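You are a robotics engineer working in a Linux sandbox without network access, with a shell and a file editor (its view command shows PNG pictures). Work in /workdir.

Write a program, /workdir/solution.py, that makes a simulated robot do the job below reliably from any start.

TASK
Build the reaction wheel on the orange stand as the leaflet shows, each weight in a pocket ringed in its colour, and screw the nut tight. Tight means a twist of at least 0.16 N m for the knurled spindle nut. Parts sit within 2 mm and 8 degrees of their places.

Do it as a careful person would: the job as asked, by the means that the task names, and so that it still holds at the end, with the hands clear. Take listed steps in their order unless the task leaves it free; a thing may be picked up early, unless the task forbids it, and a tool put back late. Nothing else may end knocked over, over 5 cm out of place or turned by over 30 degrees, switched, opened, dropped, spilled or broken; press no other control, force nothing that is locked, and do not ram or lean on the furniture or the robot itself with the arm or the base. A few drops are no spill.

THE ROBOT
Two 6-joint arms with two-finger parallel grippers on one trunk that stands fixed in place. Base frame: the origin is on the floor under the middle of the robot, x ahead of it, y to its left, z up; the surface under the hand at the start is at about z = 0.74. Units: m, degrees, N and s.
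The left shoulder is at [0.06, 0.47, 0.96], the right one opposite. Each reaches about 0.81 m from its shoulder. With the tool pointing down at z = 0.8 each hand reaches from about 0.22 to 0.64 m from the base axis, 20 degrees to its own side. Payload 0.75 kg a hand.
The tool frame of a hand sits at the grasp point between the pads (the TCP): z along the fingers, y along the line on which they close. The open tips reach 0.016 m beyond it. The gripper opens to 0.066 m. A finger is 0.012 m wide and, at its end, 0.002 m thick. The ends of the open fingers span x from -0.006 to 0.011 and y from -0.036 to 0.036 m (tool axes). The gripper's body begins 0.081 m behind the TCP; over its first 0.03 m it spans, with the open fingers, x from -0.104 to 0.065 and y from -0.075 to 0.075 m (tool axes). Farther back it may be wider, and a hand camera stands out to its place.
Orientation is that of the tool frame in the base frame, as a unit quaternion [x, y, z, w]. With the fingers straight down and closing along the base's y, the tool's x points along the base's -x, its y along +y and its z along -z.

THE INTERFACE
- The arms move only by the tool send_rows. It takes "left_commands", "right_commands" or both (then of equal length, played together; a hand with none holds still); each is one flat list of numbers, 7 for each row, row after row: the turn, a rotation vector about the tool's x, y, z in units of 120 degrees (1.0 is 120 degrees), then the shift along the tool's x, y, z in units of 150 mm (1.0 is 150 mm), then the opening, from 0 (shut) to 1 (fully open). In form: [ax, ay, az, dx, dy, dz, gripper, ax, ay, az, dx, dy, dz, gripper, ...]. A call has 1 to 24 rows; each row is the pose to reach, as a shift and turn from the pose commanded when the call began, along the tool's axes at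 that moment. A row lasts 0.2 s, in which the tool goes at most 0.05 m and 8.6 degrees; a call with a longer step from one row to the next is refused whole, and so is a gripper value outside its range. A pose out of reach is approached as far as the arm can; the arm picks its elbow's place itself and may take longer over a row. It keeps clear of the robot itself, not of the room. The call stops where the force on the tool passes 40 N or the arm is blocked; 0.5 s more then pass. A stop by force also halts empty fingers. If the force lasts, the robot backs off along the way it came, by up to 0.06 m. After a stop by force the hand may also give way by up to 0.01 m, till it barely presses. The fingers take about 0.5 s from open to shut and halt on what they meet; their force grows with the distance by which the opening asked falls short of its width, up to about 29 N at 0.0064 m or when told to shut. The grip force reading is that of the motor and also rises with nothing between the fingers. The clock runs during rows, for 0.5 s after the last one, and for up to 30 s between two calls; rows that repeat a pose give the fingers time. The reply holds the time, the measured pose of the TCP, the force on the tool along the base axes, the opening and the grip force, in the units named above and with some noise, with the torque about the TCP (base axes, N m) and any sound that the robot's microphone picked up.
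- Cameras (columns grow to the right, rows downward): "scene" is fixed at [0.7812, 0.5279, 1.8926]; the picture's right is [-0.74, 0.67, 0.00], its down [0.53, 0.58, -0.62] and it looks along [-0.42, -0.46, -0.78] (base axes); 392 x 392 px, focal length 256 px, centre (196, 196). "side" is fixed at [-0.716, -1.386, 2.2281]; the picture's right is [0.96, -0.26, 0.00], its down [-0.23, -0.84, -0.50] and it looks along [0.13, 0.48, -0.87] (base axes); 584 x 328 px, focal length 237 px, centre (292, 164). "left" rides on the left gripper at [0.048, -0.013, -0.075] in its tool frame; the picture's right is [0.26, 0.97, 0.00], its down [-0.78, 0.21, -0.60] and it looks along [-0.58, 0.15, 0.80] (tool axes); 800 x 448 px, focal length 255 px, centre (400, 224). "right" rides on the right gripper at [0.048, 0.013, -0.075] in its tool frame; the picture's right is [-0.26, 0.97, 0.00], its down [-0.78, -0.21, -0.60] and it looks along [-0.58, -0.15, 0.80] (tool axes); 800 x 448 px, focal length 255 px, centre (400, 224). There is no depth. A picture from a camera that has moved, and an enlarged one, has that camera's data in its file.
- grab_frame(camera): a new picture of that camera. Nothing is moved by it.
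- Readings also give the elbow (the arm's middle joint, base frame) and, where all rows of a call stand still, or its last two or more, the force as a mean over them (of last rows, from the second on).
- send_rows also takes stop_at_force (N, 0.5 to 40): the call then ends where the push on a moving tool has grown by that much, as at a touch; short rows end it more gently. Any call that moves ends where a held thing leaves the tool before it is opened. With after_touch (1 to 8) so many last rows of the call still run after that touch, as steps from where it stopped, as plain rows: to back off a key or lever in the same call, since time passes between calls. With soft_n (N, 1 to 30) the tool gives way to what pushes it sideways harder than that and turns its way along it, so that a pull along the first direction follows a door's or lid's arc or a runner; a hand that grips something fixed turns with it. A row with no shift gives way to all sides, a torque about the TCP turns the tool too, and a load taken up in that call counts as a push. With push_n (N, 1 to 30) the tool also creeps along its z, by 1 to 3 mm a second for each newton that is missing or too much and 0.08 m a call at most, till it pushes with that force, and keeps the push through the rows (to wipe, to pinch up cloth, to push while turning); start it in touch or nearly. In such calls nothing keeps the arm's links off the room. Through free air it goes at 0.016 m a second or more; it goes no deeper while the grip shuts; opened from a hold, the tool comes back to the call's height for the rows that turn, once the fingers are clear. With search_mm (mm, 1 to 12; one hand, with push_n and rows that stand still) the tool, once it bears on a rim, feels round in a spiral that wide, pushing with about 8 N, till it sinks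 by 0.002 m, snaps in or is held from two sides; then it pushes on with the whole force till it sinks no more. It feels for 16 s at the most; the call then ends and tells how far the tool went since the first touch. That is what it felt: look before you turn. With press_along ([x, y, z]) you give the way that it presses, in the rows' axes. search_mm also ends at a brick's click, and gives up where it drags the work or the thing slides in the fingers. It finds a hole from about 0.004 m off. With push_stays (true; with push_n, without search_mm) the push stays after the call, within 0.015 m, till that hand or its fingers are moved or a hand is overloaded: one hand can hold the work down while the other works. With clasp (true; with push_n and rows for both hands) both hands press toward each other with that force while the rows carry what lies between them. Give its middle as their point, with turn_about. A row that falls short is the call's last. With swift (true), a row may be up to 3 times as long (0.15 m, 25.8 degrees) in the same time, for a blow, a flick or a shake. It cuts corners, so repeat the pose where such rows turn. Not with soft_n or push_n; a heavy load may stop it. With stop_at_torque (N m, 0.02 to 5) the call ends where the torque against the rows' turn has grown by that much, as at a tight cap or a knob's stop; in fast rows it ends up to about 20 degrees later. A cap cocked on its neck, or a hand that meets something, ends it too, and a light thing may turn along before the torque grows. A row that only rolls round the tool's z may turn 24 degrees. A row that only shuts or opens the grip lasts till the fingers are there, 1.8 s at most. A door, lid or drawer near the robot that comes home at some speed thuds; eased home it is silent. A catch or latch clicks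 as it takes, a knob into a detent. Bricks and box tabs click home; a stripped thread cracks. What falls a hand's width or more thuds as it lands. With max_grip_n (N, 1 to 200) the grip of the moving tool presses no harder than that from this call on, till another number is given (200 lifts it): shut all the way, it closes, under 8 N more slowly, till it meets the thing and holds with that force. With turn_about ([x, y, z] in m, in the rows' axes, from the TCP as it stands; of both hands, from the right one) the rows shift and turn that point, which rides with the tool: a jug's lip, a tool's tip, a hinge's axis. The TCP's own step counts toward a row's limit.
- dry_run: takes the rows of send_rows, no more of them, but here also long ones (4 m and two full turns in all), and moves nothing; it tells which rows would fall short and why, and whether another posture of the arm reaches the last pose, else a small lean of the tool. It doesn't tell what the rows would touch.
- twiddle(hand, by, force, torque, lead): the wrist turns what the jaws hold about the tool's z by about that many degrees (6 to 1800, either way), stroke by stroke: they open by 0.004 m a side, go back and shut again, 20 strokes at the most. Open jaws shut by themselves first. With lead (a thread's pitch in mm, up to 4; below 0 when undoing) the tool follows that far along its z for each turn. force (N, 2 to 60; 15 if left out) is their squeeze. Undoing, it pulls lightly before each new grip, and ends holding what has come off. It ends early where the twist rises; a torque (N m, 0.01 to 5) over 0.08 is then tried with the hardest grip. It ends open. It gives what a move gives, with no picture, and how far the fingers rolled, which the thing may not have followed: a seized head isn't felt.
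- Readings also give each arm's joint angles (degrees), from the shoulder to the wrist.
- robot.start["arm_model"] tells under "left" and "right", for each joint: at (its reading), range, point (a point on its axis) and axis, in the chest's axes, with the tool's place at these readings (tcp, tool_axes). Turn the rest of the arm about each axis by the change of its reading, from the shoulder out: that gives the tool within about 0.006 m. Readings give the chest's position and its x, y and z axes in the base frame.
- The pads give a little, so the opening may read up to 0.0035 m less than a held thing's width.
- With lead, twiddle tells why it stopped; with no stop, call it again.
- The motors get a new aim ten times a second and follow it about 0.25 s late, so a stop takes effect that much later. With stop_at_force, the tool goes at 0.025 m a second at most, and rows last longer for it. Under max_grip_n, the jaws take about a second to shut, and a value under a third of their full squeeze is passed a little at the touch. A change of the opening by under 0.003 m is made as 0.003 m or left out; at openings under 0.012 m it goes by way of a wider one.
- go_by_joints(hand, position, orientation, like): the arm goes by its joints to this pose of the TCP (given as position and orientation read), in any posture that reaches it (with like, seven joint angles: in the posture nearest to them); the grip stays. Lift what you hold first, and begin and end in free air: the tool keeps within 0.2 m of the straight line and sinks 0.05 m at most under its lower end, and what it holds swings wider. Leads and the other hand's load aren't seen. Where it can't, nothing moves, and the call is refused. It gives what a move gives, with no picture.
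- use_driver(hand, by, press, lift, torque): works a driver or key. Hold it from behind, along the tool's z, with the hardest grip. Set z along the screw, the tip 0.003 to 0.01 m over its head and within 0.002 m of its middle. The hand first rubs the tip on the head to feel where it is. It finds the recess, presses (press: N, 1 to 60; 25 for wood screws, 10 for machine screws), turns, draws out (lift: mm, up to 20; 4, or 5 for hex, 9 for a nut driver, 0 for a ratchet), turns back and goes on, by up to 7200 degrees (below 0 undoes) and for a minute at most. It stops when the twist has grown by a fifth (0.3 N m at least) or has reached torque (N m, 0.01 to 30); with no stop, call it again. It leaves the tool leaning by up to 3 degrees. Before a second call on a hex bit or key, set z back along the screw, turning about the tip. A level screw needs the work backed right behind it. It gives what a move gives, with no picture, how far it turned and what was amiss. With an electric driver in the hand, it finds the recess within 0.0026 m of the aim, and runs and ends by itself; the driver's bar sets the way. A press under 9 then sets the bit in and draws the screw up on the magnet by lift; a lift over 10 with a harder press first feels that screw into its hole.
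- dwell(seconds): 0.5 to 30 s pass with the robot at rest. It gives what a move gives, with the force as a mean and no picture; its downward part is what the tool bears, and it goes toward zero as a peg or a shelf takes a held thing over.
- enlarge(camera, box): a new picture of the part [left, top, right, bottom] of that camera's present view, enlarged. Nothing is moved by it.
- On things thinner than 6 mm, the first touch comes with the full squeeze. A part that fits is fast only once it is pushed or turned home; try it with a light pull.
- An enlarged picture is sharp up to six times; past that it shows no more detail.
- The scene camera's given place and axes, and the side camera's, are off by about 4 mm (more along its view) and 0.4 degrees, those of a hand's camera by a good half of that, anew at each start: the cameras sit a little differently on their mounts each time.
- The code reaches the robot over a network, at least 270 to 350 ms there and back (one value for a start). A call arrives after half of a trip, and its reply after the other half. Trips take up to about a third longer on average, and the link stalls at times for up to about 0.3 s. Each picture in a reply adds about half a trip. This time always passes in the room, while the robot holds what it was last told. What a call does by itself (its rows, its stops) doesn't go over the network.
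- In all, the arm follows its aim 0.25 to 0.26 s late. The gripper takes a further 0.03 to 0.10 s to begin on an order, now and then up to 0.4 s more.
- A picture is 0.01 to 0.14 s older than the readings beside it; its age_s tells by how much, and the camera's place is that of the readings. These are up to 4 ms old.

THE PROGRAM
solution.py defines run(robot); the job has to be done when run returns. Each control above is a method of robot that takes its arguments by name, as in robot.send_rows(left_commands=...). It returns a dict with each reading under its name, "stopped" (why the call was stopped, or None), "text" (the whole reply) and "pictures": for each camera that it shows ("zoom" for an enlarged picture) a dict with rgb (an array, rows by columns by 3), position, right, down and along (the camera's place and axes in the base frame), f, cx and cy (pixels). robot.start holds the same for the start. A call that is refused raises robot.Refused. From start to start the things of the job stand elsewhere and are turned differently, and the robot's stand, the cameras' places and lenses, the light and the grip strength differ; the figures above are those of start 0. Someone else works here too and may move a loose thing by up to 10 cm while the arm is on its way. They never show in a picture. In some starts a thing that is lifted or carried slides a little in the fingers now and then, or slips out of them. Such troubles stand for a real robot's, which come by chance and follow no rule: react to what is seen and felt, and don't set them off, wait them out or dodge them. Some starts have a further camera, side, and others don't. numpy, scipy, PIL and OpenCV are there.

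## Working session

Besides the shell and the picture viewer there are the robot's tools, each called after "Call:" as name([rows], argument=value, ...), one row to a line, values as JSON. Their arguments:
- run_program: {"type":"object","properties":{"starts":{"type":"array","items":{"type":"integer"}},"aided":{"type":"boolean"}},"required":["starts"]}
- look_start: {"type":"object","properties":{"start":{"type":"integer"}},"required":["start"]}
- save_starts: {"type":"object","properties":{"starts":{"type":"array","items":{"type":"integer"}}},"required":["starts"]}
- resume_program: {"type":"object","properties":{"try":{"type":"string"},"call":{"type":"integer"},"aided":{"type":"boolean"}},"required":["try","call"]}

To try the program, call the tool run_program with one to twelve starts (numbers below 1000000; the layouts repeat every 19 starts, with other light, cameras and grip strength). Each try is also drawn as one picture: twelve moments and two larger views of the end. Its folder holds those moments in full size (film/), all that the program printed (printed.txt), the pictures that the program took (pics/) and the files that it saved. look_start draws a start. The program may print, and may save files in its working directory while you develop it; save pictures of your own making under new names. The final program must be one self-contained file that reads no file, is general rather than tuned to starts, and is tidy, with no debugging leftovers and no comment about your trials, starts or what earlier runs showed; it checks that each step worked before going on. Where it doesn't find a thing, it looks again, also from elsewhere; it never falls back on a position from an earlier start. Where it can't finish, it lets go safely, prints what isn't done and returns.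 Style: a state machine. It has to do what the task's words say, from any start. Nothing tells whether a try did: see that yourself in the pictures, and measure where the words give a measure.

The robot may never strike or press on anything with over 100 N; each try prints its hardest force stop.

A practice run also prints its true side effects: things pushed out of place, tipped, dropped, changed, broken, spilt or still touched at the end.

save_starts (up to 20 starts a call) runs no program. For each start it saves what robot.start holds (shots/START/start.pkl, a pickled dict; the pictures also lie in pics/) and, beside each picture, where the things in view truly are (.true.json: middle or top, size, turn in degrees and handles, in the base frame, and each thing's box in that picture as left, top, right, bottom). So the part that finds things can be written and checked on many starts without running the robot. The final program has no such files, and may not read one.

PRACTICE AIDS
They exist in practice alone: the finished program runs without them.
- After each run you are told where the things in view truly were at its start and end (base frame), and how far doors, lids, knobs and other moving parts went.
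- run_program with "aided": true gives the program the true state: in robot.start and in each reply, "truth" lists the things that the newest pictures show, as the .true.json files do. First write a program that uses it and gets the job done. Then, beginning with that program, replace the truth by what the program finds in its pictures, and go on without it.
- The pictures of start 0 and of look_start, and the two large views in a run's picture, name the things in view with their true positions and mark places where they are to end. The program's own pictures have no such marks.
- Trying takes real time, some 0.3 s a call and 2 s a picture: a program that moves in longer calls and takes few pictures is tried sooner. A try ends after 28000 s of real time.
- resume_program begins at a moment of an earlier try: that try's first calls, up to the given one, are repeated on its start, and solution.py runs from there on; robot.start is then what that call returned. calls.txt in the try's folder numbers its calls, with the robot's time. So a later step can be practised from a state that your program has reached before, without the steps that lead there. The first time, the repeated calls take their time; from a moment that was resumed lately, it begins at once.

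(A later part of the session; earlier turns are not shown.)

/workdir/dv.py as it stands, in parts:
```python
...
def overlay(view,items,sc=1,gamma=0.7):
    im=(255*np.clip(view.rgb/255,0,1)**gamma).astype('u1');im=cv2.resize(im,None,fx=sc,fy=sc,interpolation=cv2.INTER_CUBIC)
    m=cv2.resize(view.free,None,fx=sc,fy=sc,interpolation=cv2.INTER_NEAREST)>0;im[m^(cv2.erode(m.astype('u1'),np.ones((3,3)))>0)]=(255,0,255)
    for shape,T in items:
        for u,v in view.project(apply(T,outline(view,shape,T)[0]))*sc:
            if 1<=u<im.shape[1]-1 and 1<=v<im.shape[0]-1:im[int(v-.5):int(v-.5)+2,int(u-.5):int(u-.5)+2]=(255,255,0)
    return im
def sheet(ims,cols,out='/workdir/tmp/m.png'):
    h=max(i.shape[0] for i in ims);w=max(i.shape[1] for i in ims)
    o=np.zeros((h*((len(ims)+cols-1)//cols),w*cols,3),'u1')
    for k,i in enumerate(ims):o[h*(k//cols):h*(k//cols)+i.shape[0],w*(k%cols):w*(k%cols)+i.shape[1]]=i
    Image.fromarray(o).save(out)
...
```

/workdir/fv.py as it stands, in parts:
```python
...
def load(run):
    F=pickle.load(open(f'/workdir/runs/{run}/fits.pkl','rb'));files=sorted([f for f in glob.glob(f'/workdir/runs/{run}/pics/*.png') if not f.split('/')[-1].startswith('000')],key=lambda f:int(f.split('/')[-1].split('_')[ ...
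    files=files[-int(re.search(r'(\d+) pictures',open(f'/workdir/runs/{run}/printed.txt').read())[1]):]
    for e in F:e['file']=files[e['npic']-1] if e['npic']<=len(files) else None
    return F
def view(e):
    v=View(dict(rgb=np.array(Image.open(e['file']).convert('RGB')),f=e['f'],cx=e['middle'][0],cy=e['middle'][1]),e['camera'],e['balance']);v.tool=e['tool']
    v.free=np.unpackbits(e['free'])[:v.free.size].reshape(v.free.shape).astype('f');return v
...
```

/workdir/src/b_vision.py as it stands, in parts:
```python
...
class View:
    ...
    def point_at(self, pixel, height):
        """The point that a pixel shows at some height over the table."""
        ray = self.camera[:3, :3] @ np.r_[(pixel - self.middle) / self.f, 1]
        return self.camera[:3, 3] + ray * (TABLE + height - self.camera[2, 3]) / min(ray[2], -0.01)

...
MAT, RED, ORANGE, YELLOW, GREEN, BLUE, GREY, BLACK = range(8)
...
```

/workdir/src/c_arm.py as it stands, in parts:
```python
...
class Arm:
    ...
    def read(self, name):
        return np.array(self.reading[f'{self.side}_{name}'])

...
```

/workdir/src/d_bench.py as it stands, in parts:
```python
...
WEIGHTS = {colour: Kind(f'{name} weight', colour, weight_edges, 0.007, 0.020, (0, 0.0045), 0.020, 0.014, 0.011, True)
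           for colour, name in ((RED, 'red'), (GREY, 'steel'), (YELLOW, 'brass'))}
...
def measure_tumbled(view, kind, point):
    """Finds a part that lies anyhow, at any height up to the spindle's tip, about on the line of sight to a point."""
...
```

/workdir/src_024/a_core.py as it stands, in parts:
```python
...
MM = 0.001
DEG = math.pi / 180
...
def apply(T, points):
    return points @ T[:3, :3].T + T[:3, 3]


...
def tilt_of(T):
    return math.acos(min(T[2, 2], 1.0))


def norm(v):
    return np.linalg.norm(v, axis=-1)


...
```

```bash
cd /workdir && sed -n 1,290p src/f_job.py
```

```text
# ---------------------------------------------------------------- the job

State = enum.Enum('State', 'FIND_STAND CALIBRATE SURVEY CHOOSE SEARCH APPROACH GRASP SET_DOWN MOUNT CHECK '
                           'START_NUT RUN_NUT_DOWN TIGHTEN RECOVER LEAVE DONE')

# Views of the stand for calibration: distance, lean, lean to the side, roll.
SIGHTS = [(0.26, 0, 0, 0), (0.23, 0, 15, 50), (0.21, 0, -15, -50), (0.19, 25, 0, 0), (0.18, 15, 20, 110),
          (0.18, 15, -20, -110), (0.16, 0, 0, 30), (0.15, 0, 0, 0)]
# Places to look at when surveying the table: hand, x, y, roll.
LOOKOUTS = [('right', 0.60, -0.12, 0), ('right', 0.45, -0.15, 0), ('right', 0.30, -0.15, -30), ('right', 0.35, 0.05, -20),
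            ('left', 0.35, 0.30, 20), ('left', 0.50, 0.35, 0), ('left', 0.64, 0.28, 0), ('left', 0.62, 0.08, 0)]
MORE_LOOKOUTS = [(side, x, y, roll) for roll in (0, 70, -70) for side, ys in (('left', (0.05, 0.22, 0.42)), ('right', (-0.28, -0.12, 0.05)))
                 for x in (0.3, 0.44, 0.58, 0.68) for y in ys]
SEATING, TIGHT = 0.08, 0.225
STROKE = 150 * DEG
SETBACKS = 25


def viewpoint(arm, point, distance, lean=0, sideways=0, roll=0):
    """A tool pose from which the camera sees a point clear of the fingers, leaning more if the reach needs it."""
    for more in range(0, 51, 3):
        axes = aimed(arm.side, point, (lean + more) * DEG) @ turn(X * sideways * DEG) @ turn(Z * roll * DEG)
        T = pose(point - axes @ [0.015, 0, distance], axes)
        if arm.ease(T) > 8 * DEG:
            return T
    return None


class Job:
    """The state machine. Each state is a method of the same name, which returns the next state."""

    def __init__(self, robot):
        self.robot = robot
        self.arms = {side: Arm(robot, side) for side in SHOULDER}
        self.left, self.right = self.arms['left'], self.arms['right']
        self.active = self.right
        self.bench = self.planner = self.guess = None
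        self.plan = self.pocket = self.wheel = self.servo = self.nut = None
        self.drag = []
        self.empty_pockets = list(range(len(RINGS)))
        self.tight = False
        self.setbacks = 0

    def run(self):
        state = State.FIND_STAND
        state = dev.begin(self, state)  #dev
        while state is not State.DONE:
            dev.state(self, state)  #dev
            try:
                state = getattr(self, state.name.lower())()
            except Slipped:
                state = self.setback('a part slipped out of the fingers', State.RECOVER)
            except (Blocked, self.robot.Refused) as reason:
                state = State.DONE if state is State.LEAVE else self.setback(f'a move was stopped: {reason}', State.RECOVER)
        print('The wheel is built and the nut is tight.' if self.tight else 'Not done: ' + ', '.join(self.undone()) + '.')

    def setback(self, reason, state):
        print(f'Setback: {reason}.')
        self.setbacks += 1
        return state if self.setbacks < SETBACKS else State.LEAVE

    def undone(self):
        """The names of the parts that are not in place yet, in the leaflet's order."""
        mounted = [part.kind for part in self.bench.mounted] if self.bench else []
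        steps = [kind for kind in (SPACER, WHEEL) if kind not in mounted] + [WEIGHTS[RINGS[k]] for k in self.empty_pockets]
        return [kind.name for kind in steps + [DISC] * (DISC not in mounted) + [NUT] * (not self.tight)]

    def missing(self):
        return Counter(self.undone()) - Counter(part.kind.name for part in self.bench.loose)

    def wanted(self):
        """The kinds of part that may go on next."""
        undone = self.undone()
        first = next(kind for kind in KINDS if kind.name == undone[0])
        return [kind for kind in WEIGHTS.values() if kind.name in undone] if first.shape is weight_edges else [first]

    # ------------------------------------------------------------ moving and looking

    def park(self, arm):
        place = SHOULDER[arm.side] * [1, 0.8, 1] + [0.28, 0, 0.03]
        arm.move(raised(arm.pose, 0.15))
        arm.move(pose(place, aimed(arm.side, place)))

    def use(self, arm):
        """Gives the table to one arm."""
        if self.active is not arm:
            self.park(self.right if arm is self.left else self.left)
            self.active = arm
        return arm

    def travel(self, arm, T, opening=None):
        """Goes up and across to pose T or over it, as low as the things on the way allow."""
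        points = hand_points(arm.opening if opening is None else max(opening, arm.opening))[0]
        if arm.holding:
            points = np.vstack([points, Part(arm.holding, arm.held).corners()])
        for height in (0.065, 0.09, 0.115, 0.14, 0.165):
            start, end = raised(arm.pose, height), raised(T, height)
            way = [start] + [arm.pose_at(q) for q in route(arm.joints_for(start), arm.joints_for(end), 16)]
            if min(self.bench.room(apply(each, points)).min() for each in way) > 0.017:
                break
        if start[2, 3] > arm.pose[2, 3] + 3 * MM:
            arm.move(start, 0.015)
        arm.move(end, opening=opening)

    def look_at(self, side, x, y, roll):
        """A picture of a place on the table from high above it; None if that is out of the arm's reach."""
        T = viewpoint(self.arms[side], np.array([x, y, TABLE]), 0.23, roll=roll)
        if T is None:
            return None
        arm = self.use(self.arms[side])
        if arm.pose[2, 3] < TABLE + 0.14:
            arm.move(raised(arm.pose, 0.15))
        arm.move(T, opening=OPEN)
        return arm.look()

    @staticmethod
    def look(arm, point=None, size=0.0):
        """A picture from the hand, with whatever it holds masked."""
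        view = arm.look(point, size)
        if arm.holding:
            view.hide(Part(arm.holding, view.tool @ arm.held).corners(2 * MM))
        return view

    def scan(self, arm):
        """Updates what is known of the table from where the hand is."""
        self.bench.note(self.look(arm))

    @staticmethod
    def inspect(arm):
        """Measures the pose of the held part in the hand; False if the picture doesn't show it there."""
        kind, sightings = arm.holding, []
        view = arm.look(apply(arm.pose @ arm.held, kind.height / 2 * Z), 2 * kind.radius + 0.024)
        freedom = leeway(8, 5, 3, 3) if kind is WHEEL else leeway(8, 0, 3, 3) * [0.1, 1, 1, 1, 0.3, 1]
        for reach in (2 * MM, 5 * MM, 9 * MM):
            pivots = [pose(PAD, turn(Y * angle * DEG)) @ pose(-PAD) for angle in np.linspace(-3, 3, 11) * reach / MM]
            poses = [T @ pivot @ arm.held for T in shifts(view.tool, reach, reach / 6, (X, Z)) for pivot in pivots]
            rough = best_match(view, kind.shape, spun(poses, (-3, 0, 3) if kind is WHEEL else (0,)), max(reach / 6, 0.6 * MM))
            sightings.append(fit(view, kind.shape, rough, freedom, 1 * MM))
            if sightings[-1].quality > 0.85:
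                break
        seen = max(sightings, key=lambda each: each.quality)
        dev.held(arm, view, kind, seen)  #dev
        if seen.quality > 0.6:
            arm.held = inv(view.tool) @ seen.pose
        return seen.quality > 0.6

    # ------------------------------------------------------------ states: getting to know the table

    def find_stand(self):
        pictures = [self.robot.start['pictures'][camera] for camera in ('scene', 'left', 'right')]
        at_start = [View(picture, camera_of(picture), white_balance(picture)) for picture in pictures]
        from_above = (self.look_at(*lookout) for lookout in LOOKOUTS[::-1])
        for view in filter(None, itertools.chain(at_start[self.setbacks:], from_above)):
            places = spots(colours_at(view, colours(view), GRID + STAND.face * Z), STAND)
            if places:
                self.guess = places[0]
                return State.CALIBRATE
        print('The orange stand is nowhere to be seen.')
        return State.LEAVE

    def calibrate(self):
        """Each arm views the stand from several sides, which shows how its readings err."""
        stand = None
        for arm in (self.left, self.right):
            self.use(arm).sightings, mount_found = [], False
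            for sight in SIGHTS:
                middle = (self.guess if stand is None else stand[:3, 3]) + STAND.face * Z
                T = viewpoint(arm, middle, *sight)
                if T is None:
                    continue
                arm.move(T, opening=OPEN)
                mount_found = mount_found or arm.find_mount()
                view = arm.look(middle, 0.2 if len(arm.sightings) > 1 else 0.32)
                seen = self.sight_stand(view, stand, first=not arm.sightings) if mount_found else None
                if seen:
                    if stand is None:
                        yaw = wrap(math.atan2(seen.pose[1, 0], seen.pose[0, 0]), math.pi)
                        stand = pose(np.r_[seen.pose[:2, 3], TABLE], turn(Z * yaw))
                    stand = arm.calibrate(view, seen, stand, stand_known=arm is self.right)
            dev.calibrated(arm, stand)  #dev
            if len(arm.sightings) < 5:
                return self.setback('the stand was not seen well', State.FIND_STAND)
        self.bench = Bench(stand)
        self.planner = Planner(self.bench, self.left, self.right)
        return State.SURVEY

    @staticmethod
    def sight_stand(view, stand, first):
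        T = np.eye(4) if stand is None else stand
        if first:
            places = spots(colours_at(view, colours(view), GRID + STAND.face * Z), STAND)
            if not places:
                return None
            T = pose(places[0], T[:3, :3])
        angles = range(-88, 89, 4) if stand is None else range(-8, 9, 4)
        rough = measure(view, STAND, T, 0.018, leeway(4, 4, 10, 10), angles)
        seen = fit(view, stand_edges, rough.pose, leeway(4, 4, 10, 10), 2 * MM)
        dev.show('stand', view, STAND, seen)  #dev
        return seen if seen.quality > 0.65 else None

    def survey(self):
        for lookout in LOOKOUTS:
            view = self.look_at(*lookout)
            if view:
                self.bench.note(view)
        dev.bench(self)  #dev
        return State.CHOOSE

    def search(self):
        """Looks for a part that is wanted next, first near where a hand was last."""
        near = self.active.pose[:2, 3]
        for lookout in sorted(MORE_LOOKOUTS, key=lambda each: norm(each[1:3] - near) + abs(each[3]) / 500):
            if not self.missing():
                return State.CHOOSE
            view = self.look_at(*lookout)
            if view:
                self.bench.note(view)
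        if not self.missing():
            return State.CHOOSE
        print('Nowhere to be seen:', ', '.join(self.missing()) + '.')
        return State.LEAVE

    # ------------------------------------------------------------ states: fetching a part

    def choose(self):
        planner, wanted = self.planner, self.wanted()
        parts = [part for part in self.bench.loose if part.kind in wanted]
        if self.missing():
            return State.SEARCH
        plans = []
        if WHEEL in wanted:
            # Parts that the wheel would shut in behind the stand are moved while there is room.
            plans = [planner.relay(part) for part in self.bench.loose
                     if part not in parts and not planner.direct(part, True) and not planner.relay(part, True)]
        plans = (list(filter(None, plans)) or list(filter(None, map(planner.direct, parts)))
                 or list(filter(None, map(planner.relay, parts))))
        if not plans:
            self.bench.loose = [part for part in self.bench.loose if part not in parts]
            return self.setback(f'no way to take the {parts[0].kind.name}', State.SEARCH)
        self.plan = min(plans, key=lambda plan: plan.cost)
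        dev.plan(self.plan)  #dev
        return State.APPROACH

    def approach(self):
        """Goes over the chosen part and looks whether the table is still as it was."""
        arm, part = self.use(self.plan.arm), self.plan.part
        self.travel(arm, raised(part.pose @ inv(self.plan.held), 0.13), OPEN)
        self.scan(arm)
        for now in self.bench.loose:
            if now.kind is part.kind and norm(now.place - part.place) < 8 * MM:
                part.pose[:3, 3] = now.place
                self.bench.loose[self.bench.loose.index(now)] = part
                return State.GRASP
        return self.setback(f'the {part.kind.name} is not where it was', State.CHOOSE)

    @staticmethod
    def seize(arm, part, held, **grip):
        """Comes down over a part, measures its place and shuts the fingers on it; False if it isn't there."""
        kind, T = part.kind, part.pose @ inv(held)
        over = (kind.height - kind.tips + 0.010) * Z
        arm.move(shifted(T, over + 0.018 * Z), opening=kind.width + SPARE)
        servo = Servo(arm, shifted(T, over), held[:3, 3])
        view = arm.look(part.place + kind.height / 2 * Z, 2 * kind.radius + 0.035)
        seen = measure(view, kind, part.pose, 6 * MM, leeway(0, 5 * (kind is WHEEL), 5, 3))
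        dev.show('grasp', view, kind, seen, part.pose)  #dev
        if seen.quality < 0.6:
            return False
        part.pose = seen.pose
        servo.lower(part.place, 1.2 * MM)
        arm.set_fingers(0.0, **grip)
        return arm.grips(kind)

    def grasp(self):
        arm, part, kind = self.plan.arm, self.plan.part, self.plan.part.kind
        self.bench.loose.remove(part)
        if not self.seize(arm, part, self.plan.held):
            return self.setback(f'the {kind.name} is not between the fingers', State.RECOVER)
        held = inv(arm.pose) @ part.pose
        arm.holding, arm.held = kind, shifted(held if kind is WHEEL else squared(held), -held[1, 3] * Y)
        arm.move(shifted(arm.pose, 0.045 * Z), 0.012)
        if not self.inspect(arm):
            return self.setback(f'the {kind.name} sits oddly in the fingers', State.SET_DOWN)
        return State.MOUNT if self.plan.spot is None else State.SET_DOWN

    def set_down(self):
        """Puts the held part on the table where the left hand can take it."""
        arm, kind = self.active, self.active.holding
        T = self.planner.spot(arm, Part(kind, arm.pose @ arm.held), arm.held)
```

```bash
cd /workdir && sed -n 290,520p src/f_job.py; cat src/z_dev.py src/x13.py; cat fv.py sm.py ep.py ed.py
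```

```text
        T = self.planner.spot(arm, Part(kind, arm.pose @ arm.held), arm.held)
        if T is None:
            return self.setback(f'no room to put the {kind.name} down', State.LEAVE)
        place = apply(T, arm.held[:3, 3])
        self.travel(arm, shifted(T, 0.035 * Z))
        self.inspect(arm)
        rotation = upright(T @ arm.held)[:3, :3]
        servo = Servo(arm, pose(place + 0.012 * Z, rotation) @ inv(arm.held), arm.held[:3, 3])
        servo.lower(place - 3 * MM * Z, 5 * MM)
        self.bench.loose.append(Part(kind, pose(np.r_[servo.place[:2], TABLE], rotation)))
        self.let_go(arm, kind.width + SPARE)
        return State.CHOOSE

    @staticmethod
    def let_go(arm, opening):
        arm.set_fingers(opening)
        arm.move(shifted(arm.pose, 0.045 * Z), 0.01)

    # ------------------------------------------------------------ states: building

    def seat(self, kind):
        """Where the foot of a part belongs, and where it first meets the stand."""
        if kind.shape is weight_edges:
            self.pocket = next(k for k in self.empty_pockets if RINGS[k] == kind.colour)
            return apply(self.wheel.pose, POCKETS[self.pocket] + np.outer([POCKET_FLOOR, WHEEL.face], Z))
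        return self.bench.on_spindle(SEAT[kind.name]), self.bench.on_spindle(TIP)

    def mount(self):
        """Brings the held part over its place, checks how it sits in the fingers, and feeds it in."""
        arm, kind = self.left, self.left.holding
        seat, mouth = self.seat(kind)
        cost, T = self.planner.mounting(kind, arm.held, mouth + 0.014 * Z)
        if cost == math.inf:
            return self.setback(f'the {kind.name} has turned too far in the fingers', State.SET_DOWN)
        self.travel(arm, shifted(T, 0.022 * Z))
        servo, before = Servo(arm, T, arm.held[:3, 3]), arm.held
        if not self.inspect(arm):
            return self.setback(f'the {kind.name} sits oddly in the fingers', State.SET_DOWN)
        if norm(step_between(before, arm.held)[:3]) > 2 * DEG:
            return self.setback(f'the {kind.name} has turned in the fingers', State.MOUNT)
        if kind.shape is weight_edges:
            self.find_wheel(self.look(arm, self.wheel.place + WHEEL.face * Z, 0.11))
            seat, mouth = self.seat(kind)
        servo.point = arm.held[:3, 3]
        servo.lower(mouth, 0.6 * MM)
        if kind is NUT:
            self.servo = servo
            return State.START_NUT
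        if self.feed(servo, kind, seat, mouth):
            seen = self.sight_seated(arm.look(seat + kind.height / 2 * Z, 2 * kind.radius + 0.03), kind)
            if seen and seen.place[2] < mouth[2] - 3 * MM:
                self.let_go(arm, kind.width + 8 * MM)
                return State.CHECK
        arm.move(shifted(arm.pose, (mouth[2] + 0.03 - servo.place[2]) * Z), 0.008)
        self.inspect(arm)
        return self.setback(f'the {kind.name} did not go in', State.MOUNT)

    @staticmethod
    def feed(servo, kind, seat, mouth):
        """Lowers a part to its seat under a light push, feeling round wherever it hangs. True if it got there."""
        lowest, stalls = servo.place[2], 0
        slack = 5 * MM if kind.shape is weight_edges else 3 * MM
        for _ in range(70):
            height = servo.place[2]
            inside = height < mouth[2] - 2 * MM
            if height < lowest - 1.5 * MM:
                lowest, stalls = height, 0
            elif servo.load > 2.5:
                stalls += 1
            if height - seat[2] < (slack if servo.load > 2.5 else -1.5 * MM):
                return True
            if stalls > (8 if inside else 4):
                break
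            sweep = min(0.5 * MM * stalls, 1.5 * MM) * (stalls > 1)
            wiggle = 3 * DEG * stalls * (kind is WHEEL and inside)
            servo.press(mouth, sweep=sweep, wiggle=wiggle)
        return False

    def look_at_stand(self):
        """A close picture of the assembly from over the spindle, with what is known to stand on it masked."""
        arm, middle = self.use(self.left), self.bench.on_spindle(0.066)
        self.travel(arm, viewpoint(arm, middle, 0.085, lean=5), OPEN)
        return arm.look(middle, 0.125)

    def find_wheel(self, view):
        """Measures the mounted wheel anew, as it has some play on the spindle; False if it isn't seen."""
        clear = view.copy()
        hub = Part(SPACER, pose(self.bench.on_spindle(0.067)))
        for part in [hub] + self.bench.mounted[2:]:
            clear.hide(part.corners(1 * MM))
        seen = measure(clear, WHEEL, self.wheel.pose, 1.5 * MM, leeway(0.2, 5, 2, 3), range(-12, 13, 2))
        dev.show('wheel', clear, WHEEL, seen, self.wheel.pose)  #dev
        if seen.quality > 0.55:
            self.wheel.pose = upright(seen.pose)
        return seen.quality > 0.55

    def sight_seated(self, view, kind):
        """The part that a picture shows upright at a seat or over it, or None."""
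        seat, mouth = self.seat(kind)
        rotation = self.bench.stand[:3, :3] @ turn(Z * 90 * DEG)
        heights = np.arange(-2 * MM, mouth[2] - seat[2] + 2 * MM, MM)
        poses = spun([pose(seat + height * Z, rotation) for height in heights], range(-14, 15, 2) if kind is WHEEL else (0,))
        shape = cap_edges if kind.shape is weight_edges else kind.shape
        freedom = leeway(1, 5, 2, 3) if kind is WHEEL else leeway(3, 0, 1, 1)
        seen = fit(view, shape, best_match(view, shape, poses, MM), freedom, 1.5 * MM)
        dev.show('check', view, kind._replace(shape=shape), seen, pose(seat, rotation))  #dev
        in_line = norm((seen.pose[:3, 3] - seat)[:2]) < 2.5 * MM and tilt_of(seen.pose) < 8 * DEG
        return Part(kind, upright(seen.pose)) if seen.quality > 0.55 and in_line else None

    def check(self):
        """Looks whether the part that was let go last sits in its place."""
        kind = self.plan.part.kind
        view = self.look_at_stand()
        if kind.shape is weight_edges and not self.find_wheel(view):
            return self.setback('the wheel is not to be seen', State.CHECK)
        part = self.sight_seated(view, kind)
        if part is None:
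            return self.setback(f'the {kind.name} is not on the stand', State.RECOVER)
        if part.place[2] > self.seat(kind)[0][2] + (4.5 * MM if kind.shape is weight_edges else 2.5 * MM):
            self.bench.loose.append(part)
            return self.setback(f'the {kind.name} is not down in its place', State.CHOOSE)
        self.bench.mounted.append(part)
        if kind is WHEEL:
            self.wheel = part
        elif kind.shape is weight_edges:
            self.empty_pockets.remove(self.pocket)
        return State.CHOOSE

    # ------------------------------------------------------------ states: the nut

    def roll(self, angle, **options):
        """Turns the left hand about its own axis; returns the torque against it."""
        arm, count = self.left, math.ceil(abs(angle) / (20 * DEG))
        arm.play([arm.command + ROLL * angle * k / count for k in range(1, count + 1)], **options)
        dev.roll(arm)  #dev
        return arm.read('wrist_torque')[2]

    def regrip(self, roll, force):
        """Takes the nut on the spindle anew, with the hand rolled back to an angle; False if it isn't there."""
        arm = self.left
        arm.set_fingers(NUT.width + SPARE)
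        self.roll(-roll - arm.joints[5])
        self.nut.pose = facing(arm, self.nut.place, roll)
        return self.seize(arm, self.nut, hold(NUT, 0.0, centred=True), max_grip_n=force)

    def start_nut(self):
        """Sets the nut on the spindle, gives it a first turn, and tries with a light pull whether the thread took."""
        arm, servo, tip = self.left, self.servo, self.bench.on_spindle(TIP)
        for _ in range(10):
            servo.press(tip)
            if servo.load > 2.5:
                break
        servo.press(tip, sweep=1.2 * MM)
        self.drag = [self.roll(STROKE - arm.joints[5])]
        resting, height = arm.command, servo.place[2]
        arm.play([resting - PITCH * k * DEG for k in (1.5, 2.5, 3.4)])
        dev.step(servo, tip, 0, 0, 0)  #dev
        if servo.place[2] > height + 3.5 * MM:
            arm.move(shifted(arm.pose, 0.025 * Z), 0.008)
            return self.setback('the nut did not take the thread', State.MOUNT)
        arm.play([resting - PITCH * 1 * DEG] * 2)
        self.nut = Part(NUT, pose(tip))
        return State.RUN_NUT_DOWN

    def run_nut_down(self):
        """Turns the nut stroke by stroke with a light grip, till it meets the disc."""
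        for _ in range(8):
            if not self.regrip(STROKE, 10):
                return self.setback('the nut is not on the spindle', State.RECOVER)
            while self.left.joints[5] < STROKE - 15 * DEG:
                self.drag.append(self.roll(30 * DEG))
                if self.drag[-1] > np.median(self.drag) + SEATING:
                    return State.TIGHTEN
        return self.setback('the nut turns without end', State.LEAVE)

    def tighten(self):
        """Turns the nut in small steps with the full grip, till the torque is well over what is asked."""
        for _ in range(3):
            if not self.regrip(30 * DEG, 200):
                return self.setback('the nut is not between the fingers', State.TIGHTEN)
            dev.nut(self)  #dev
            twists = [0.0] * 3
            while not self.tight and len(twists) < 30:
                twists.append(self.roll(1.5 * DEG) - np.median(self.drag))
                self.tight = np.mean(twists[-3:]) > TIGHT
            if self.tight:
                break
        dev.nut(self)  #dev
        self.let_go(self.left, NUT.width + 10 * MM)
        return State.LEAVE

    # ------------------------------------------------------------ states: trouble, and the end

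    def recover(self):
        """Lifts the hand clear after a mishap, and looks at where it happened."""
        arm = self.active
        if arm.holding and arm.grips(arm.holding):
            arm.move(shifted(arm.pose, 0.04 * Z), 0.01)
            return State.SET_DOWN
        dev.lost(self)  #dev
        arm.set_fingers(max(arm.read('finger_gap') + 8 * MM, 0.02), max_grip_n=200)
        arm.move(raised(arm.pose, 0.15), 0.015)
        arm.set_fingers(OPEN)
        if self.bench is None:
            return State.FIND_STAND
        self.scan(arm)
        return State.CHOOSE

    def leave(self):
        """Lets go of anything still held, close over the table, and takes both hands away."""
        for arm in self.arms.values():
            if arm.holding:
                servo = Servo(arm, arm.pose, arm.held[:3, 3])
                servo.lower(np.r_[servo.place[:2], TABLE], 5 * MM)
                self.let_go(arm, arm.holding.width + SPARE)
            self.park(arm)
        return State.DONE


def run(robot):
    dev.run(robot)  #dev
    return  #dev
    Job(robot).run()


import pickle, time, traceback
np.set_printoptions(precision=1, suppress=True, linewidth=200)
class Dev:
    def __init__(s):
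        s.out=open('log.txt','w');s.fits=[];s.job=None;s.t0=time.time();s.calls=0;s.npic=0;s.truth=None;s.snaps={}
    def p(s,*a):print(*a,file=s.out,flush=True)
    def run(s,r):
        s.calls=FROM
        for name in ('send_rows','grab_frame','enlarge'):
            def wrapped(*a,_f=getattr(r,name),_n=name,**k):
                s.calls+=1;out=_f(*a,**k)
                if _n!='send_rows':s.npic+=1;s.truth=out.get('truth')
                extra=[l for l in out['text'].split('\n') if not l.startswith(('right','left','chest','time')) and _n=='send_rows']
                if out['stopped'] or len(extra)>0:s.p('  !!',s.calls,out['stopped'],extra)
                return out
            setattr(r,name,wrapped)
        if RESUME is not None:
            a,b=r.grab_frame(camera='left'),r.grab_frame(camera='right');A=pickle.loads(RESUME)[1]['arms'];r.start=dict({**A['left']['reading'],**A['right']['reading']},pictures={**a['pictures'],**b['pictures']})
        s.job=job=Job(r)
        sb=job.setback
        def setback(reason,state):s.p('SETBACK',s.calls,reason);return sb(reason,state)
        job.setback=setback
        try:job.run()
        except StopIteration:pass
        except Exception:s.p(traceback.format_exc());print(traceback.format_exc()[-900:])
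        pickle.dump(s.fits,open('fits.pkl','wb'));pickle.dump(s.snaps,open('snaps.pkl','wb'))
        print('real %.0f s, cpu %.0f s, %d calls, %d pictures'%(time.time()-s.t0,time.process_time(),s.calls,s.npic))
    def pack(s,job):
        def kd(k):return k.name if k else None
        def part(p):return (p.kind.name,p.pose.copy())
        b=job.bench
        d=dict(arms={k:{n:copy.deepcopy(getattr(a,n)) for n in ('reading','given_mount','mount','balance','errors','lag','command','opening')}|dict(holding=kd(a.holding)) for k,a in job.arms.items()},
               active=job.active.side,stand=b.stand,bare=np.packbits(b.bare),mounted=[part(p) for p in b.mounted],loose=[part(p) for p in b.loose],
               empty=list(job.empty_pockets),held=job.active.held,plan=job.plan and (job.plan.arm.side,part(job.plan.part),job.plan.held,job.plan.spot))
        for a in d['arms'].values():a['reading']={k:v for k,v in a['reading'].items() if k.startswith(('left','right'))}
        return d
    def begin(s,job,state):
        if RESUME is None:return state
        name,d=pickle.loads(RESUME);K={k.name:k for k in KINDS};part=lambda t:Part(K[t[0]],t[1])
        for k,a in d['arms'].items():
            for n,v in a.items():setattr(job.arms[k],n,K.get(v) if n=='holding' else v)
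        job.active=job.arms[d['active']];b=job.bench=Bench(d['stand']);b.bare=np.unpackbits(d['bare'])[:b.bare.size].reshape(b.bare.shape)>0
        b.clutter=1.8*CELL*cv2.distanceTransform((~b.bare).astype(np.uint8),cv2.DIST_L2,3)
        b.mounted=[part(t) for t in d['mounted']];b.loose=[part(t) for t in d['loose']];job.empty_pockets=d['empty'];job.active.held=d['held']
        job.wheel=b.mounted[1] if len(b.mounted)>1 else None;job.planner=Planner(b,job.left,job.right)
        if d['plan']:
            pp=part(d['plan'][1]);pp=next((q for q in b.loose if norm(q.place-pp.place)<1e-3),pp);job.plan=Plan(0,job.arms[d['plan'][0]],pp,*d['plan'][2:])
        return State[name]
    def state(s,job,state):
        s.p('==',state.name,'call',s.calls,'t%.0f'%job.left.reading['time'] if 'time' in job.left.reading else '')
        if job.bench:s.snaps[s.calls]=(state.name,s.pack(job))
        if STOP(job,state):raise StopIteration
    def world(s):
        return pose([0.49203,0.11,TABLE])@inv(s.job.bench.stand) if s.job.bench else np.eye(4)
    def step(s,sv,target,sink,gain,sweep):
        a=sv.arm;d=(sv.place-target)/MM
        R=turn(-Z*a.joints[0]);d=R@d;m=-R[:2,:2]@sv.miss(target)/MM
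        s.p('    %d m %5.1f %5.1f z %5.1f (%5.1f) lvl %5.1f load %4.1f sink %4.1f g %.1f sw %.1f'%(s.calls,m[0],m[1],(sv.place[2]-TABLE)/MM,d[2],(sv.level-TABLE)/MM,sv.load,(sink or 0)/MM,gain,sweep/MM),'trim',sv.trim/DEG*10,'rot',R@turn_of(a.pose[:3,:3]@sv.axes.T)/DEG)
    def keep(s,tag,view,kind,seen):
        s.fits.append(dict(tag=tag,call=s.calls,npic=s.npic,f=view.f,middle=view.middle,camera=view.camera,tool=view.tool,free=np.packbits(view.free>0),shape=kind.shape.__name__,kind=kind.name,pose=seen.pose,quality=seen.quality,balance=s.job.active.balance,truth=s.truth,world=s.world()))
    def scan(s,view):s.keep('scan',view,STAND,Fit(np.eye(4),0,0,0))
    def show(s,tag,view,kind,seen,expected=None):
        s.keep(tag,view,kind,seen)
        if expected is not None:s.p('  #%d'%(len(s.fits)-1),tag,kind.name,'q %.2f seen %.2f'%(seen.quality,seen.seen),'off',(seen.pose[:3,3]-expected[:3,3])/MM,turn_of(seen.pose[:3,:3]@expected[:3,:3].T)/DEG)
    def held(s,a,view,kind,seen):
        s.keep('held',view,kind,seen);h=inv(view.tool)@seen.pose
        s.p('  #%d'%(len(s.fits)-1),'held',kind.name,'q %.2f seen %.2f'%(seen.quality,seen.seen),'foot',h[:3,3]/MM,'change',(h[:3,3]-a.held[:3,3])/MM,turn_of(h[:3,:3]@a.held[:3,:3].T)/DEG,'gap',a.read('finger_gap'),a.read('grip_force'))
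    def calibrated(s,a,stand):
        r=np.array([step_between(stand,a.pose_at(j)@seen) for j,seen,w in a.sightings]).reshape(-1,6)
        s.p('  cal',a.side,len(r),'q',np.array([f['quality']*100 for f in s.fits[-8:]]),a.errors[:9]/DEG,a.errors[9:12]/MM,'hand',a.errors[12:15]/DEG,a.errors[15:]/MM,'mount',(a.mount-a.given_mount)[:3,3]/MM,'rms %.2f deg %.2f mm'%(r[:,:3].std()/DEG,r[:,3:].std()/MM),None if stand is None else stand[:3,3]/MM)
    def bench(s,job):
        s.p('  bench',[(p.kind.name[:5],*(apply(s.world(),p.place)[:2]/MM).round().astype(int).tolist()) for p in job.bench.loose])
    def plan(s,p):
        T=p.part.pose@inv(p.held)
        s.p('  plan',p.arm.side,p.part.kind.name,apply(s.world(),p.part.place)/MM,'cost %.1f lean %.0f'%(p.cost,math.acos(min(1,-T[2,2]))/DEG),'joints',p.arm.joints_for(T)/DEG,None if p.spot is None else apply(s.world()@p.spot,p.held[:3,3])/MM)
    def roll(s,a):s.p('    %d roll %.1f lag %.2f'%(s.calls,a.joints[5]/DEG,(a.command-a.joints)[5]/DEG),'tq',a.read('wrist_torque').tolist(),'foot',(apply(a.pose,s.job.servo.point)-s.job.bench.on_spindle(0))/MM,'F',a.read('ft_force'),a.read('finger_gap'),a.read('grip_force'))
    def nut(s,job):
        if s.truth is not None:s.p('  nut',[(t['yaw'],t['foot_top_z']) for t in job.robot.grab_frame(camera='left')['truth'] if 'nut' in t['name']])
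    def lost(s,job):s.p('  lost at',apply(s.world(),job.active.pose[:3,3])/MM,job.active.read('finger_gap'),[(t['name'][:9],t.get('middle'),t['size']) for t in job.robot.grab_frame(camera='scene').get('truth',[]) if job.plan and job.plan.part.kind.name.split()[-1] in t['name']])
dev=Dev()

# drop each weight somewhere over the stand, then take pictures of it
def drops(job):
    if len(job.bench.mounted)<2 or not job.wanted()[0].shape is weight_edges:return choose(job)
    if len(job.empty_pockets)>6:return choose(job)
    rng=np.random.default_rng(int(job.bench.loose[0].place[0]*1e4));arm=job.left
    for part in [p for p in job.bench.loose if p.kind.shape is weight_edges]:
        job.plan=job.planner.direct(part) or job.planner.relay(part)
        if job.plan is None or job.approach() is not State.GRASP:continue
        try:
            job.grasp();arm=job.plan.arm
            if not arm.holding:continue
            a=rng.uniform(0,6.28);p=job.bench.on_spindle(rng.uniform(0.082,0.11))+rng.uniform(0.025,0.06)*np.array([math.cos(a),math.sin(a),0])
            T=facing(arm,p)@inv(squared(arm.held));job.travel(arm,shifted(T,0.02*Z));arm.move(T,0.006);arm.set_fingers(0.017)
        except Slipped:pass
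        arm.move(raised(arm.pose,0.16))
    arm=job.use(job.left);middle=job.bench.on_spindle(0.04)
    for sight in SIGHTS[1:]:
        arm.move(viewpoint(arm,middle,sight[0]-0.03,*sight[1:]),opening=OPEN);view=arm.look();dev.keep('wide',view,STAND,Fit(np.eye(4),0,0,0))
        for t in job.robot.grab_frame(camera='left')['truth']:
            p=apply(inv(dev.world()),np.array(t['centre']))
            if 'weight' in t['name'] and abs(t['centre'][2]-0.807)+t['tilt']/1e3>0.003 and view.sees(p[None,None]).all():
                v=arm.look(view.point_at(view.project(p+rng.normal(0,0.002,3)),0.03),0.055);dev.keep('zoom',v,STAND,Fit(pose(p),0,0,0));dev.fits[-1]['t']=t
    dev.snaps['end']=('',dev.pack(job))
    return State.DONE
choose=Job.choose;Job.choose=drops
# fv.py run cols scale idx... : overlays of logged fits
exec(open('/workdir/dv.py').read())
import glob,re
def load(run):
    F=pickle.load(open(f'/workdir/runs/{run}/fits.pkl','rb'));files=sorted([f for f in glob.glob(f'/workdir/runs/{run}/pics/*.png') if not f.split('/')[-1].startswith('000')],key=lambda f:int(f.split('/')[-1].split('_')[0]))
    files=files[-int(re.search(r'(\d+) pictures',open(f'/workdir/runs/{run}/printed.txt').read())[1]):]
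    for e in F:e['file']=files[e['npic']-1] if e['npic']<=len(files) else None
    return F
def view(e):
    v=View(dict(rgb=np.array(Image.open(e['file']).convert('RGB')),f=e['f'],cx=e['middle'][0],cy=e['middle'][1]),e['camera'],e['balance']);v.tool=e['tool']
    v.free=np.unpackbits(e['free'])[:v.free.size].reshape(v.free.shape).astype('f');return v
if __name__=='__main__' and len(sys.argv)>4:
    F=load(sys.argv[1]);ims=[];sc=float(sys.argv[3])
    for i in map(int,sys.argv[4:]):
        e=F[i];im=overlay(view(e),[(globals()[e['shape']],e['pose'])])[:,100:700].copy();im=cv2.resize(im,None,fx=sc,fy=sc,interpolation=cv2.INTER_AREA);cv2.putText(im,f"{i} {e['tag']} {e['quality']:.2f}",(4,14),0,0.5,(255,255,255),1);ims.append(im)
    sheet(ims,int(sys.argv[2]))
# sm.py run-prefix : summary of a batch
import sys,glob,re
for d in sorted(glob.glob(f'/workdir/runs/{sys.argv[1]}_start*'),key=lambda d:int(d.split('start')[-1])):
    P=open(d+'/printed.txt').read().strip().split('\n');print('---',d.split('/')[-1],' | '.join(l for l in P if not l.startswith('Setback'))[:250])
    try:
        for l in open(d+'/log.txt'):
            if l.startswith(('SETBACK','  !!','  lost')):print('   ',l.strip()[:170])
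    except FileNotFoundError:print('   ',[l for l in P if l.startswith('Setback')])
# ep.py run pattern [nth] [before] : the lines before a setback
import sys,re
L=open(f'/workdir/runs/{sys.argv[1]}/log.txt').read().split('\n');I=[i for i,l in enumerate(L) if re.search(sys.argv[2],l)];i=I[int(sys.argv[3]) if len(sys.argv)>3 else 0]
n=int(sys.argv[4]) if len(sys.argv)>4 else 0;m=int(sys.argv[5]) if len(sys.argv)>5 else 1
a=i-n if n else max(k for k in range(i) if L[k].startswith('== MOUNT'))
for l in L[a:i+m]:print(re.sub(r' +',' ',re.sub(r' rot \[.*?\]','',l))[:130])
def sub(path,*pairs):
    path='/workdir/src/'+path+'.py';s=open(path).read()
    for a,b in pairs:
        assert a in s,(path,a)
        s=s.replace(a,b)
    open(path,'w').write(s)
def between(path,a,b,new):
    path='/workdir/src/'+path+'.py';s=open(path).read();i=s.index(a);j=s.index(b,i+1) if b else len(s)
    open(path,'w').write(s[:i]+new+s[j:])
```

```bash
cd /workdir && cat dv.py; ls runs | tail -30; ls *.py; python3 - <<'E'
__name__='x';exec(open('/workdir/fv.py').read())
F=load('032_start1');print([(i,e['tag']) for i,e in enumerate(F) if e['tag'] in('wide','zoom')][:12]); print(F[-1]['t'] if 't' in F[-1] else '')
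E
```

```text
# development helpers
import pickle,sys
from PIL import Image
for f in ('a_core','b_vision','c_arm','d_bench'):exec(open(f'/workdir/src/{f}.py').read())
np.set_printoptions(precision=2,suppress=True,linewidth=170)
MOUNT={s:pose([0.0477,-g*0.0129,-0.0748],Rotation.from_euler('ZX',[90-g*14.87,-36.65],degrees=True).as_matrix()) for s,g in (('left',1),('right',-1))}
def overlay(view,items,sc=1,gamma=0.7):
    im=(255*np.clip(view.rgb/255,0,1)**gamma).astype('u1');im=cv2.resize(im,None,fx=sc,fy=sc,interpolation=cv2.INTER_CUBIC)
    m=cv2.resize(view.free,None,fx=sc,fy=sc,interpolation=cv2.INTER_NEAREST)>0;im[m^(cv2.erode(m.astype('u1'),np.ones((3,3)))>0)]=(255,0,255)
    for shape,T in items:
        for u,v in view.project(apply(T,outline(view,shape,T)[0]))*sc:
            if 1<=u<im.shape[1]-1 and 1<=v<im.shape[0]-1:im[int(v-.5):int(v-.5)+2,int(u-.5):int(u-.5)+2]=(255,255,0)
    return im
def sheet(ims,cols,out='/workdir/tmp/m.png'):
    h=max(i.shape[0] for i in ims);w=max(i.shape[1] for i in ims)
    o=np.zeros((h*((len(ims)+cols-1)//cols),w*cols,3),'u1')
    for k,i in enumerate(ims):o[h*(k//cols):h*(k//cols)+i.shape[0],w*(k%cols):w*(k%cols)+i.shape[1]]=i
    Image.fromarray(o).save(out)
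def campose(p):
    R=np.array([p['right'],p['down'],p['along']]).T;u,_,v=np.linalg.svd(R);return pose(p['position'],u@v)
def view_of(e):
    v=View(dict(rgb=e['rgb'],f=e['f'],cx=e['middle'][0],cy=e['middle'][1]),e['camera']);v.free=e['free'].astype('f');return v
PAL=np.array([(0,120,120),(255,0,0),(255,128,0),(255,255,0),(0,255,0),(0,0,255),(220,220,220),(0,0,0)],'u1')
025_start4
026_start2
026_start3
026_start4
027_start2
027_start3
028_start2
029_start2
029_start3
030_start10
030_start11
030_start12
030_start13
030_start14
030_start15
030_start16
030_start17
030_start18
030_start7
030_start8
030_start9
031_start1
031_start13
031_start4
032_start1
032_start13
032_start16
032_start4
032_start5
032_start8
an11.py
ba.py
ba2.py
ba3.py
build.py
dv.py
ed.py
ef.py
em.py
em2.py
ep.py
fit0.py
fv.py
g1.py
g2.py
g3.py
kin.py
lib0.py
lib1.py
lm.py
ly1.py
ly2.py
ly3.py
mont.py
plot.py
sm.py
solution.py
st.py
t1.py
t2.py
t3.py
[(51, 'wide'), (52, 'zoom'), (53, 'zoom'), (54, 'zoom'), (55, 'zoom'), (56, 'zoom'), (57, 'zoom'), (58, 'wide'), (59, 'zoom'), (60, 'zoom'), (61, 'zoom'), (62, 'zoom')]
{'name': 'aluminium rim weight', 'centre': [0.456, 0.091, 0.816], 'size': [0.014, 0.014, 0.02], 'yaw': -52.0, 'tilt': 0, 'foot_top_z': [0.806, 0.826]}
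```

```bash
cd /workdir && cat > tt.py <<'E'
__name__='x';exec(open('/workdir/fv.py').read())
import time
COL={'aluminium':RED,'steel':GREY,'brass':YELLOW}
res=[];ims=[]
for run in sys.argv[1:]:
    F=load(run)
    for i,e in enumerate(F):
        if e['tag']!='zoom' or i%2:continue
        v=view(e);t=e['t'];kind=WEIGHTS[COL[t['name'].split()[0]]]
        p=e['pose'][:3,3];pt=v.point_at(v.middle*0+np.array(v.free.shape[::-1])/2,0.03)
        t0=time.time();s=measure_tumbled(v,kind,pt);dt=time.time()-t0
        c=apply(s.pose,0.01*Z);ti=tilt_of(s.pose)/DEG;ti=min(ti,180-ti);tt=min(t['tilt'],180-t['tilt'])
        print(run[4:],i,kind.name[:5],'z %.3f tilt %3d'%(t['centre'][2],tt),'| q %.2f seen %.2f'%(s.quality,s.seen),'err',((c-p)/MM).round(1),'dtilt %.0f'%(ti-tt),'dist %.2f %.1fs'%(norm(p-v.camera[:3,3]),dt))
        im=overlay(v,[(kind.shape,s.pose)])[:,176:624];im=cv2.resize(im,None,fx=.45,fy=.45,interpolation=cv2.INTER_AREA);cv2.putText(im,f"{i} {s.quality:.2f}",(4,14),0,0.5,(255,255,255),1);ims.append(im)
sheet(ims,8)
E
python3 tt.py 032_start1 032_start8
```

```text
start1 52 brass z 0.747 tilt  90 | q 0.96 seen 1.00 err [0.6 1.7 0.4] dtilt -0 dist 0.37 0.6s
start1 54 steel z 0.750 tilt   0 | q 0.97 seen 1.00 err [ 0.7  1.5 -0.4] dtilt 0 dist 0.44 0.6s
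start1 56 steel z 0.808 tilt  63 | q 0.62 seen 1.00 err [-12.5 -34.8 -82.7] dtilt -4 dist 0.25 0.6s
start1 60 brass z 0.750 tilt   0 | q 0.57 seen 1.00 err [-56.9  -9.1  85.6] dtilt 31 dist 0.32 0.6s
start1 62 red w z 0.816 tilt   0 | q 0.93 seen 1.00 err [-1.3 -0.6  3. ] dtilt 0 dist 0.22 0.7s
start1 64 brass z 0.747 tilt  90 | q 0.97 seen 1.00 err [-1.4  1.8  2.9] dtilt -0 dist 0.32 0.7s
start1 66 steel z 0.750 tilt   0 | q 0.99 seen 1.00 err [-1.5  1.7  2.9] dtilt 0 dist 0.38 0.7s
start1 68 steel z 0.808 tilt  63 | q 0.66 seen 1.00 err [-6.4  7.4  6.7] dtilt -32 dist 0.21 0.8s
start1 72 steel z 0.816 tilt   0 | q 0.92 seen 1.00 err [0.1 2.2 1.9] dtilt 0 dist 0.22 0.7s
start1 74 steel z 0.808 tilt  63 | q 0.97 seen 1.00 err [-0.8  1.1  1.8] dtilt -0 dist 0.21 0.7s
start1 78 brass z 0.750 tilt   0 | q 0.64 seen 1.00 err [-55.1 -20.6  72. ] dtilt 63 dist 0.29 0.7s
start1 80 red w z 0.816 tilt   0 | q 0.59 seen 1.00 err [ 6.2  2.3 21.7] dtilt 86 dist 0.18 0.8s
start1 82 steel z 0.816 tilt   0 | q 0.96 seen 1.00 err [-0.2  0.9  2.2] dtilt 0 dist 0.18 0.8s
start1 84 steel z 0.808 tilt  63 | q 0.69 seen 0.96 err [-8.3  7.4 18.1] dtilt 0 dist 0.18 0.8s
start1 88 steel z 0.816 tilt   0 | q 0.62 seen 1.00 err [ 3.6 -3.5  7.4] dtilt 21 dist 0.17 0.7s
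start1 90 brass z 0.750 tilt   0 | q 0.57 seen 1.00 err [-45.    0.   69.6] dtilt 66 dist 0.26 0.7s
start1 92 red w z 0.816 tilt   0 | q 0.87 seen 1.00 err [-0.6  0.8  8.2] dtilt 1 dist 0.17 0.8s
start8 60 red w z 0.747 tilt  90 | q 0.63 seen 1.00 err [0.3 1.3 1.1] dtilt -0 dist 0.36 0.6s
start8 62 steel z 0.750 tilt   0 | q 0.93 seen 1.00 err [ 6.6 43.7 70.3] dtilt 1 dist 0.34 0.7s
start8 66 steel z 0.747 tilt  90 | q 0.42 seen 1.00 err [2.  2.9 0.3] dtilt -41 dist 0.33 0.7s
start8 70 red w z 0.747 tilt  90 | q 0.96 seen 1.00 err [0.2 0.5 1.1] dtilt -0 dist 0.31 0.8s
start8 72 red w z 0.816 tilt   0 | q 0.81 seen 1.00 err [-0.3  0.   1.5] dtilt 0 dist 0.22 0.7s
start8 74 red w z 0.747 tilt  90 | q 0.46 seen 1.00 err [  0.4 -10.7  -5. ] dtilt -37 dist 0.32 0.6s
start8 76 steel z 0.750 tilt   0 | q 0.41 seen 1.00 err [ -3.5 -37.3 -42.8] dtilt 88 dist 0.30 0.6s
start8 80 steel z 0.747 tilt  90 | q 0.55 seen 1.00 err [-2.6 -1.3  0.5] dtilt -70 dist 0.31 0.7s
start8 82 red w z 0.816 tilt   0 | q 0.71 seen 1.00 err [2.  0.3 9.4] dtilt 37 dist 0.18 0.8s
start8 84 steel z 0.750 tilt   0 | q 0.85 seen 1.00 err [-0.6  2.2  3.8] dtilt 0 dist 0.26 0.7s
start8 88 red w z 0.747 tilt  90 | q 0.99 seen 1.00 err [0.1 0.8 1.8] dtilt -0 dist 0.26 0.8s
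start8 90 red w z 0.816 tilt   0 | q 0.58 seen 1.00 err [ 10.5 -25.5 -57.2] dtilt 89 dist 0.17 0.7s
```

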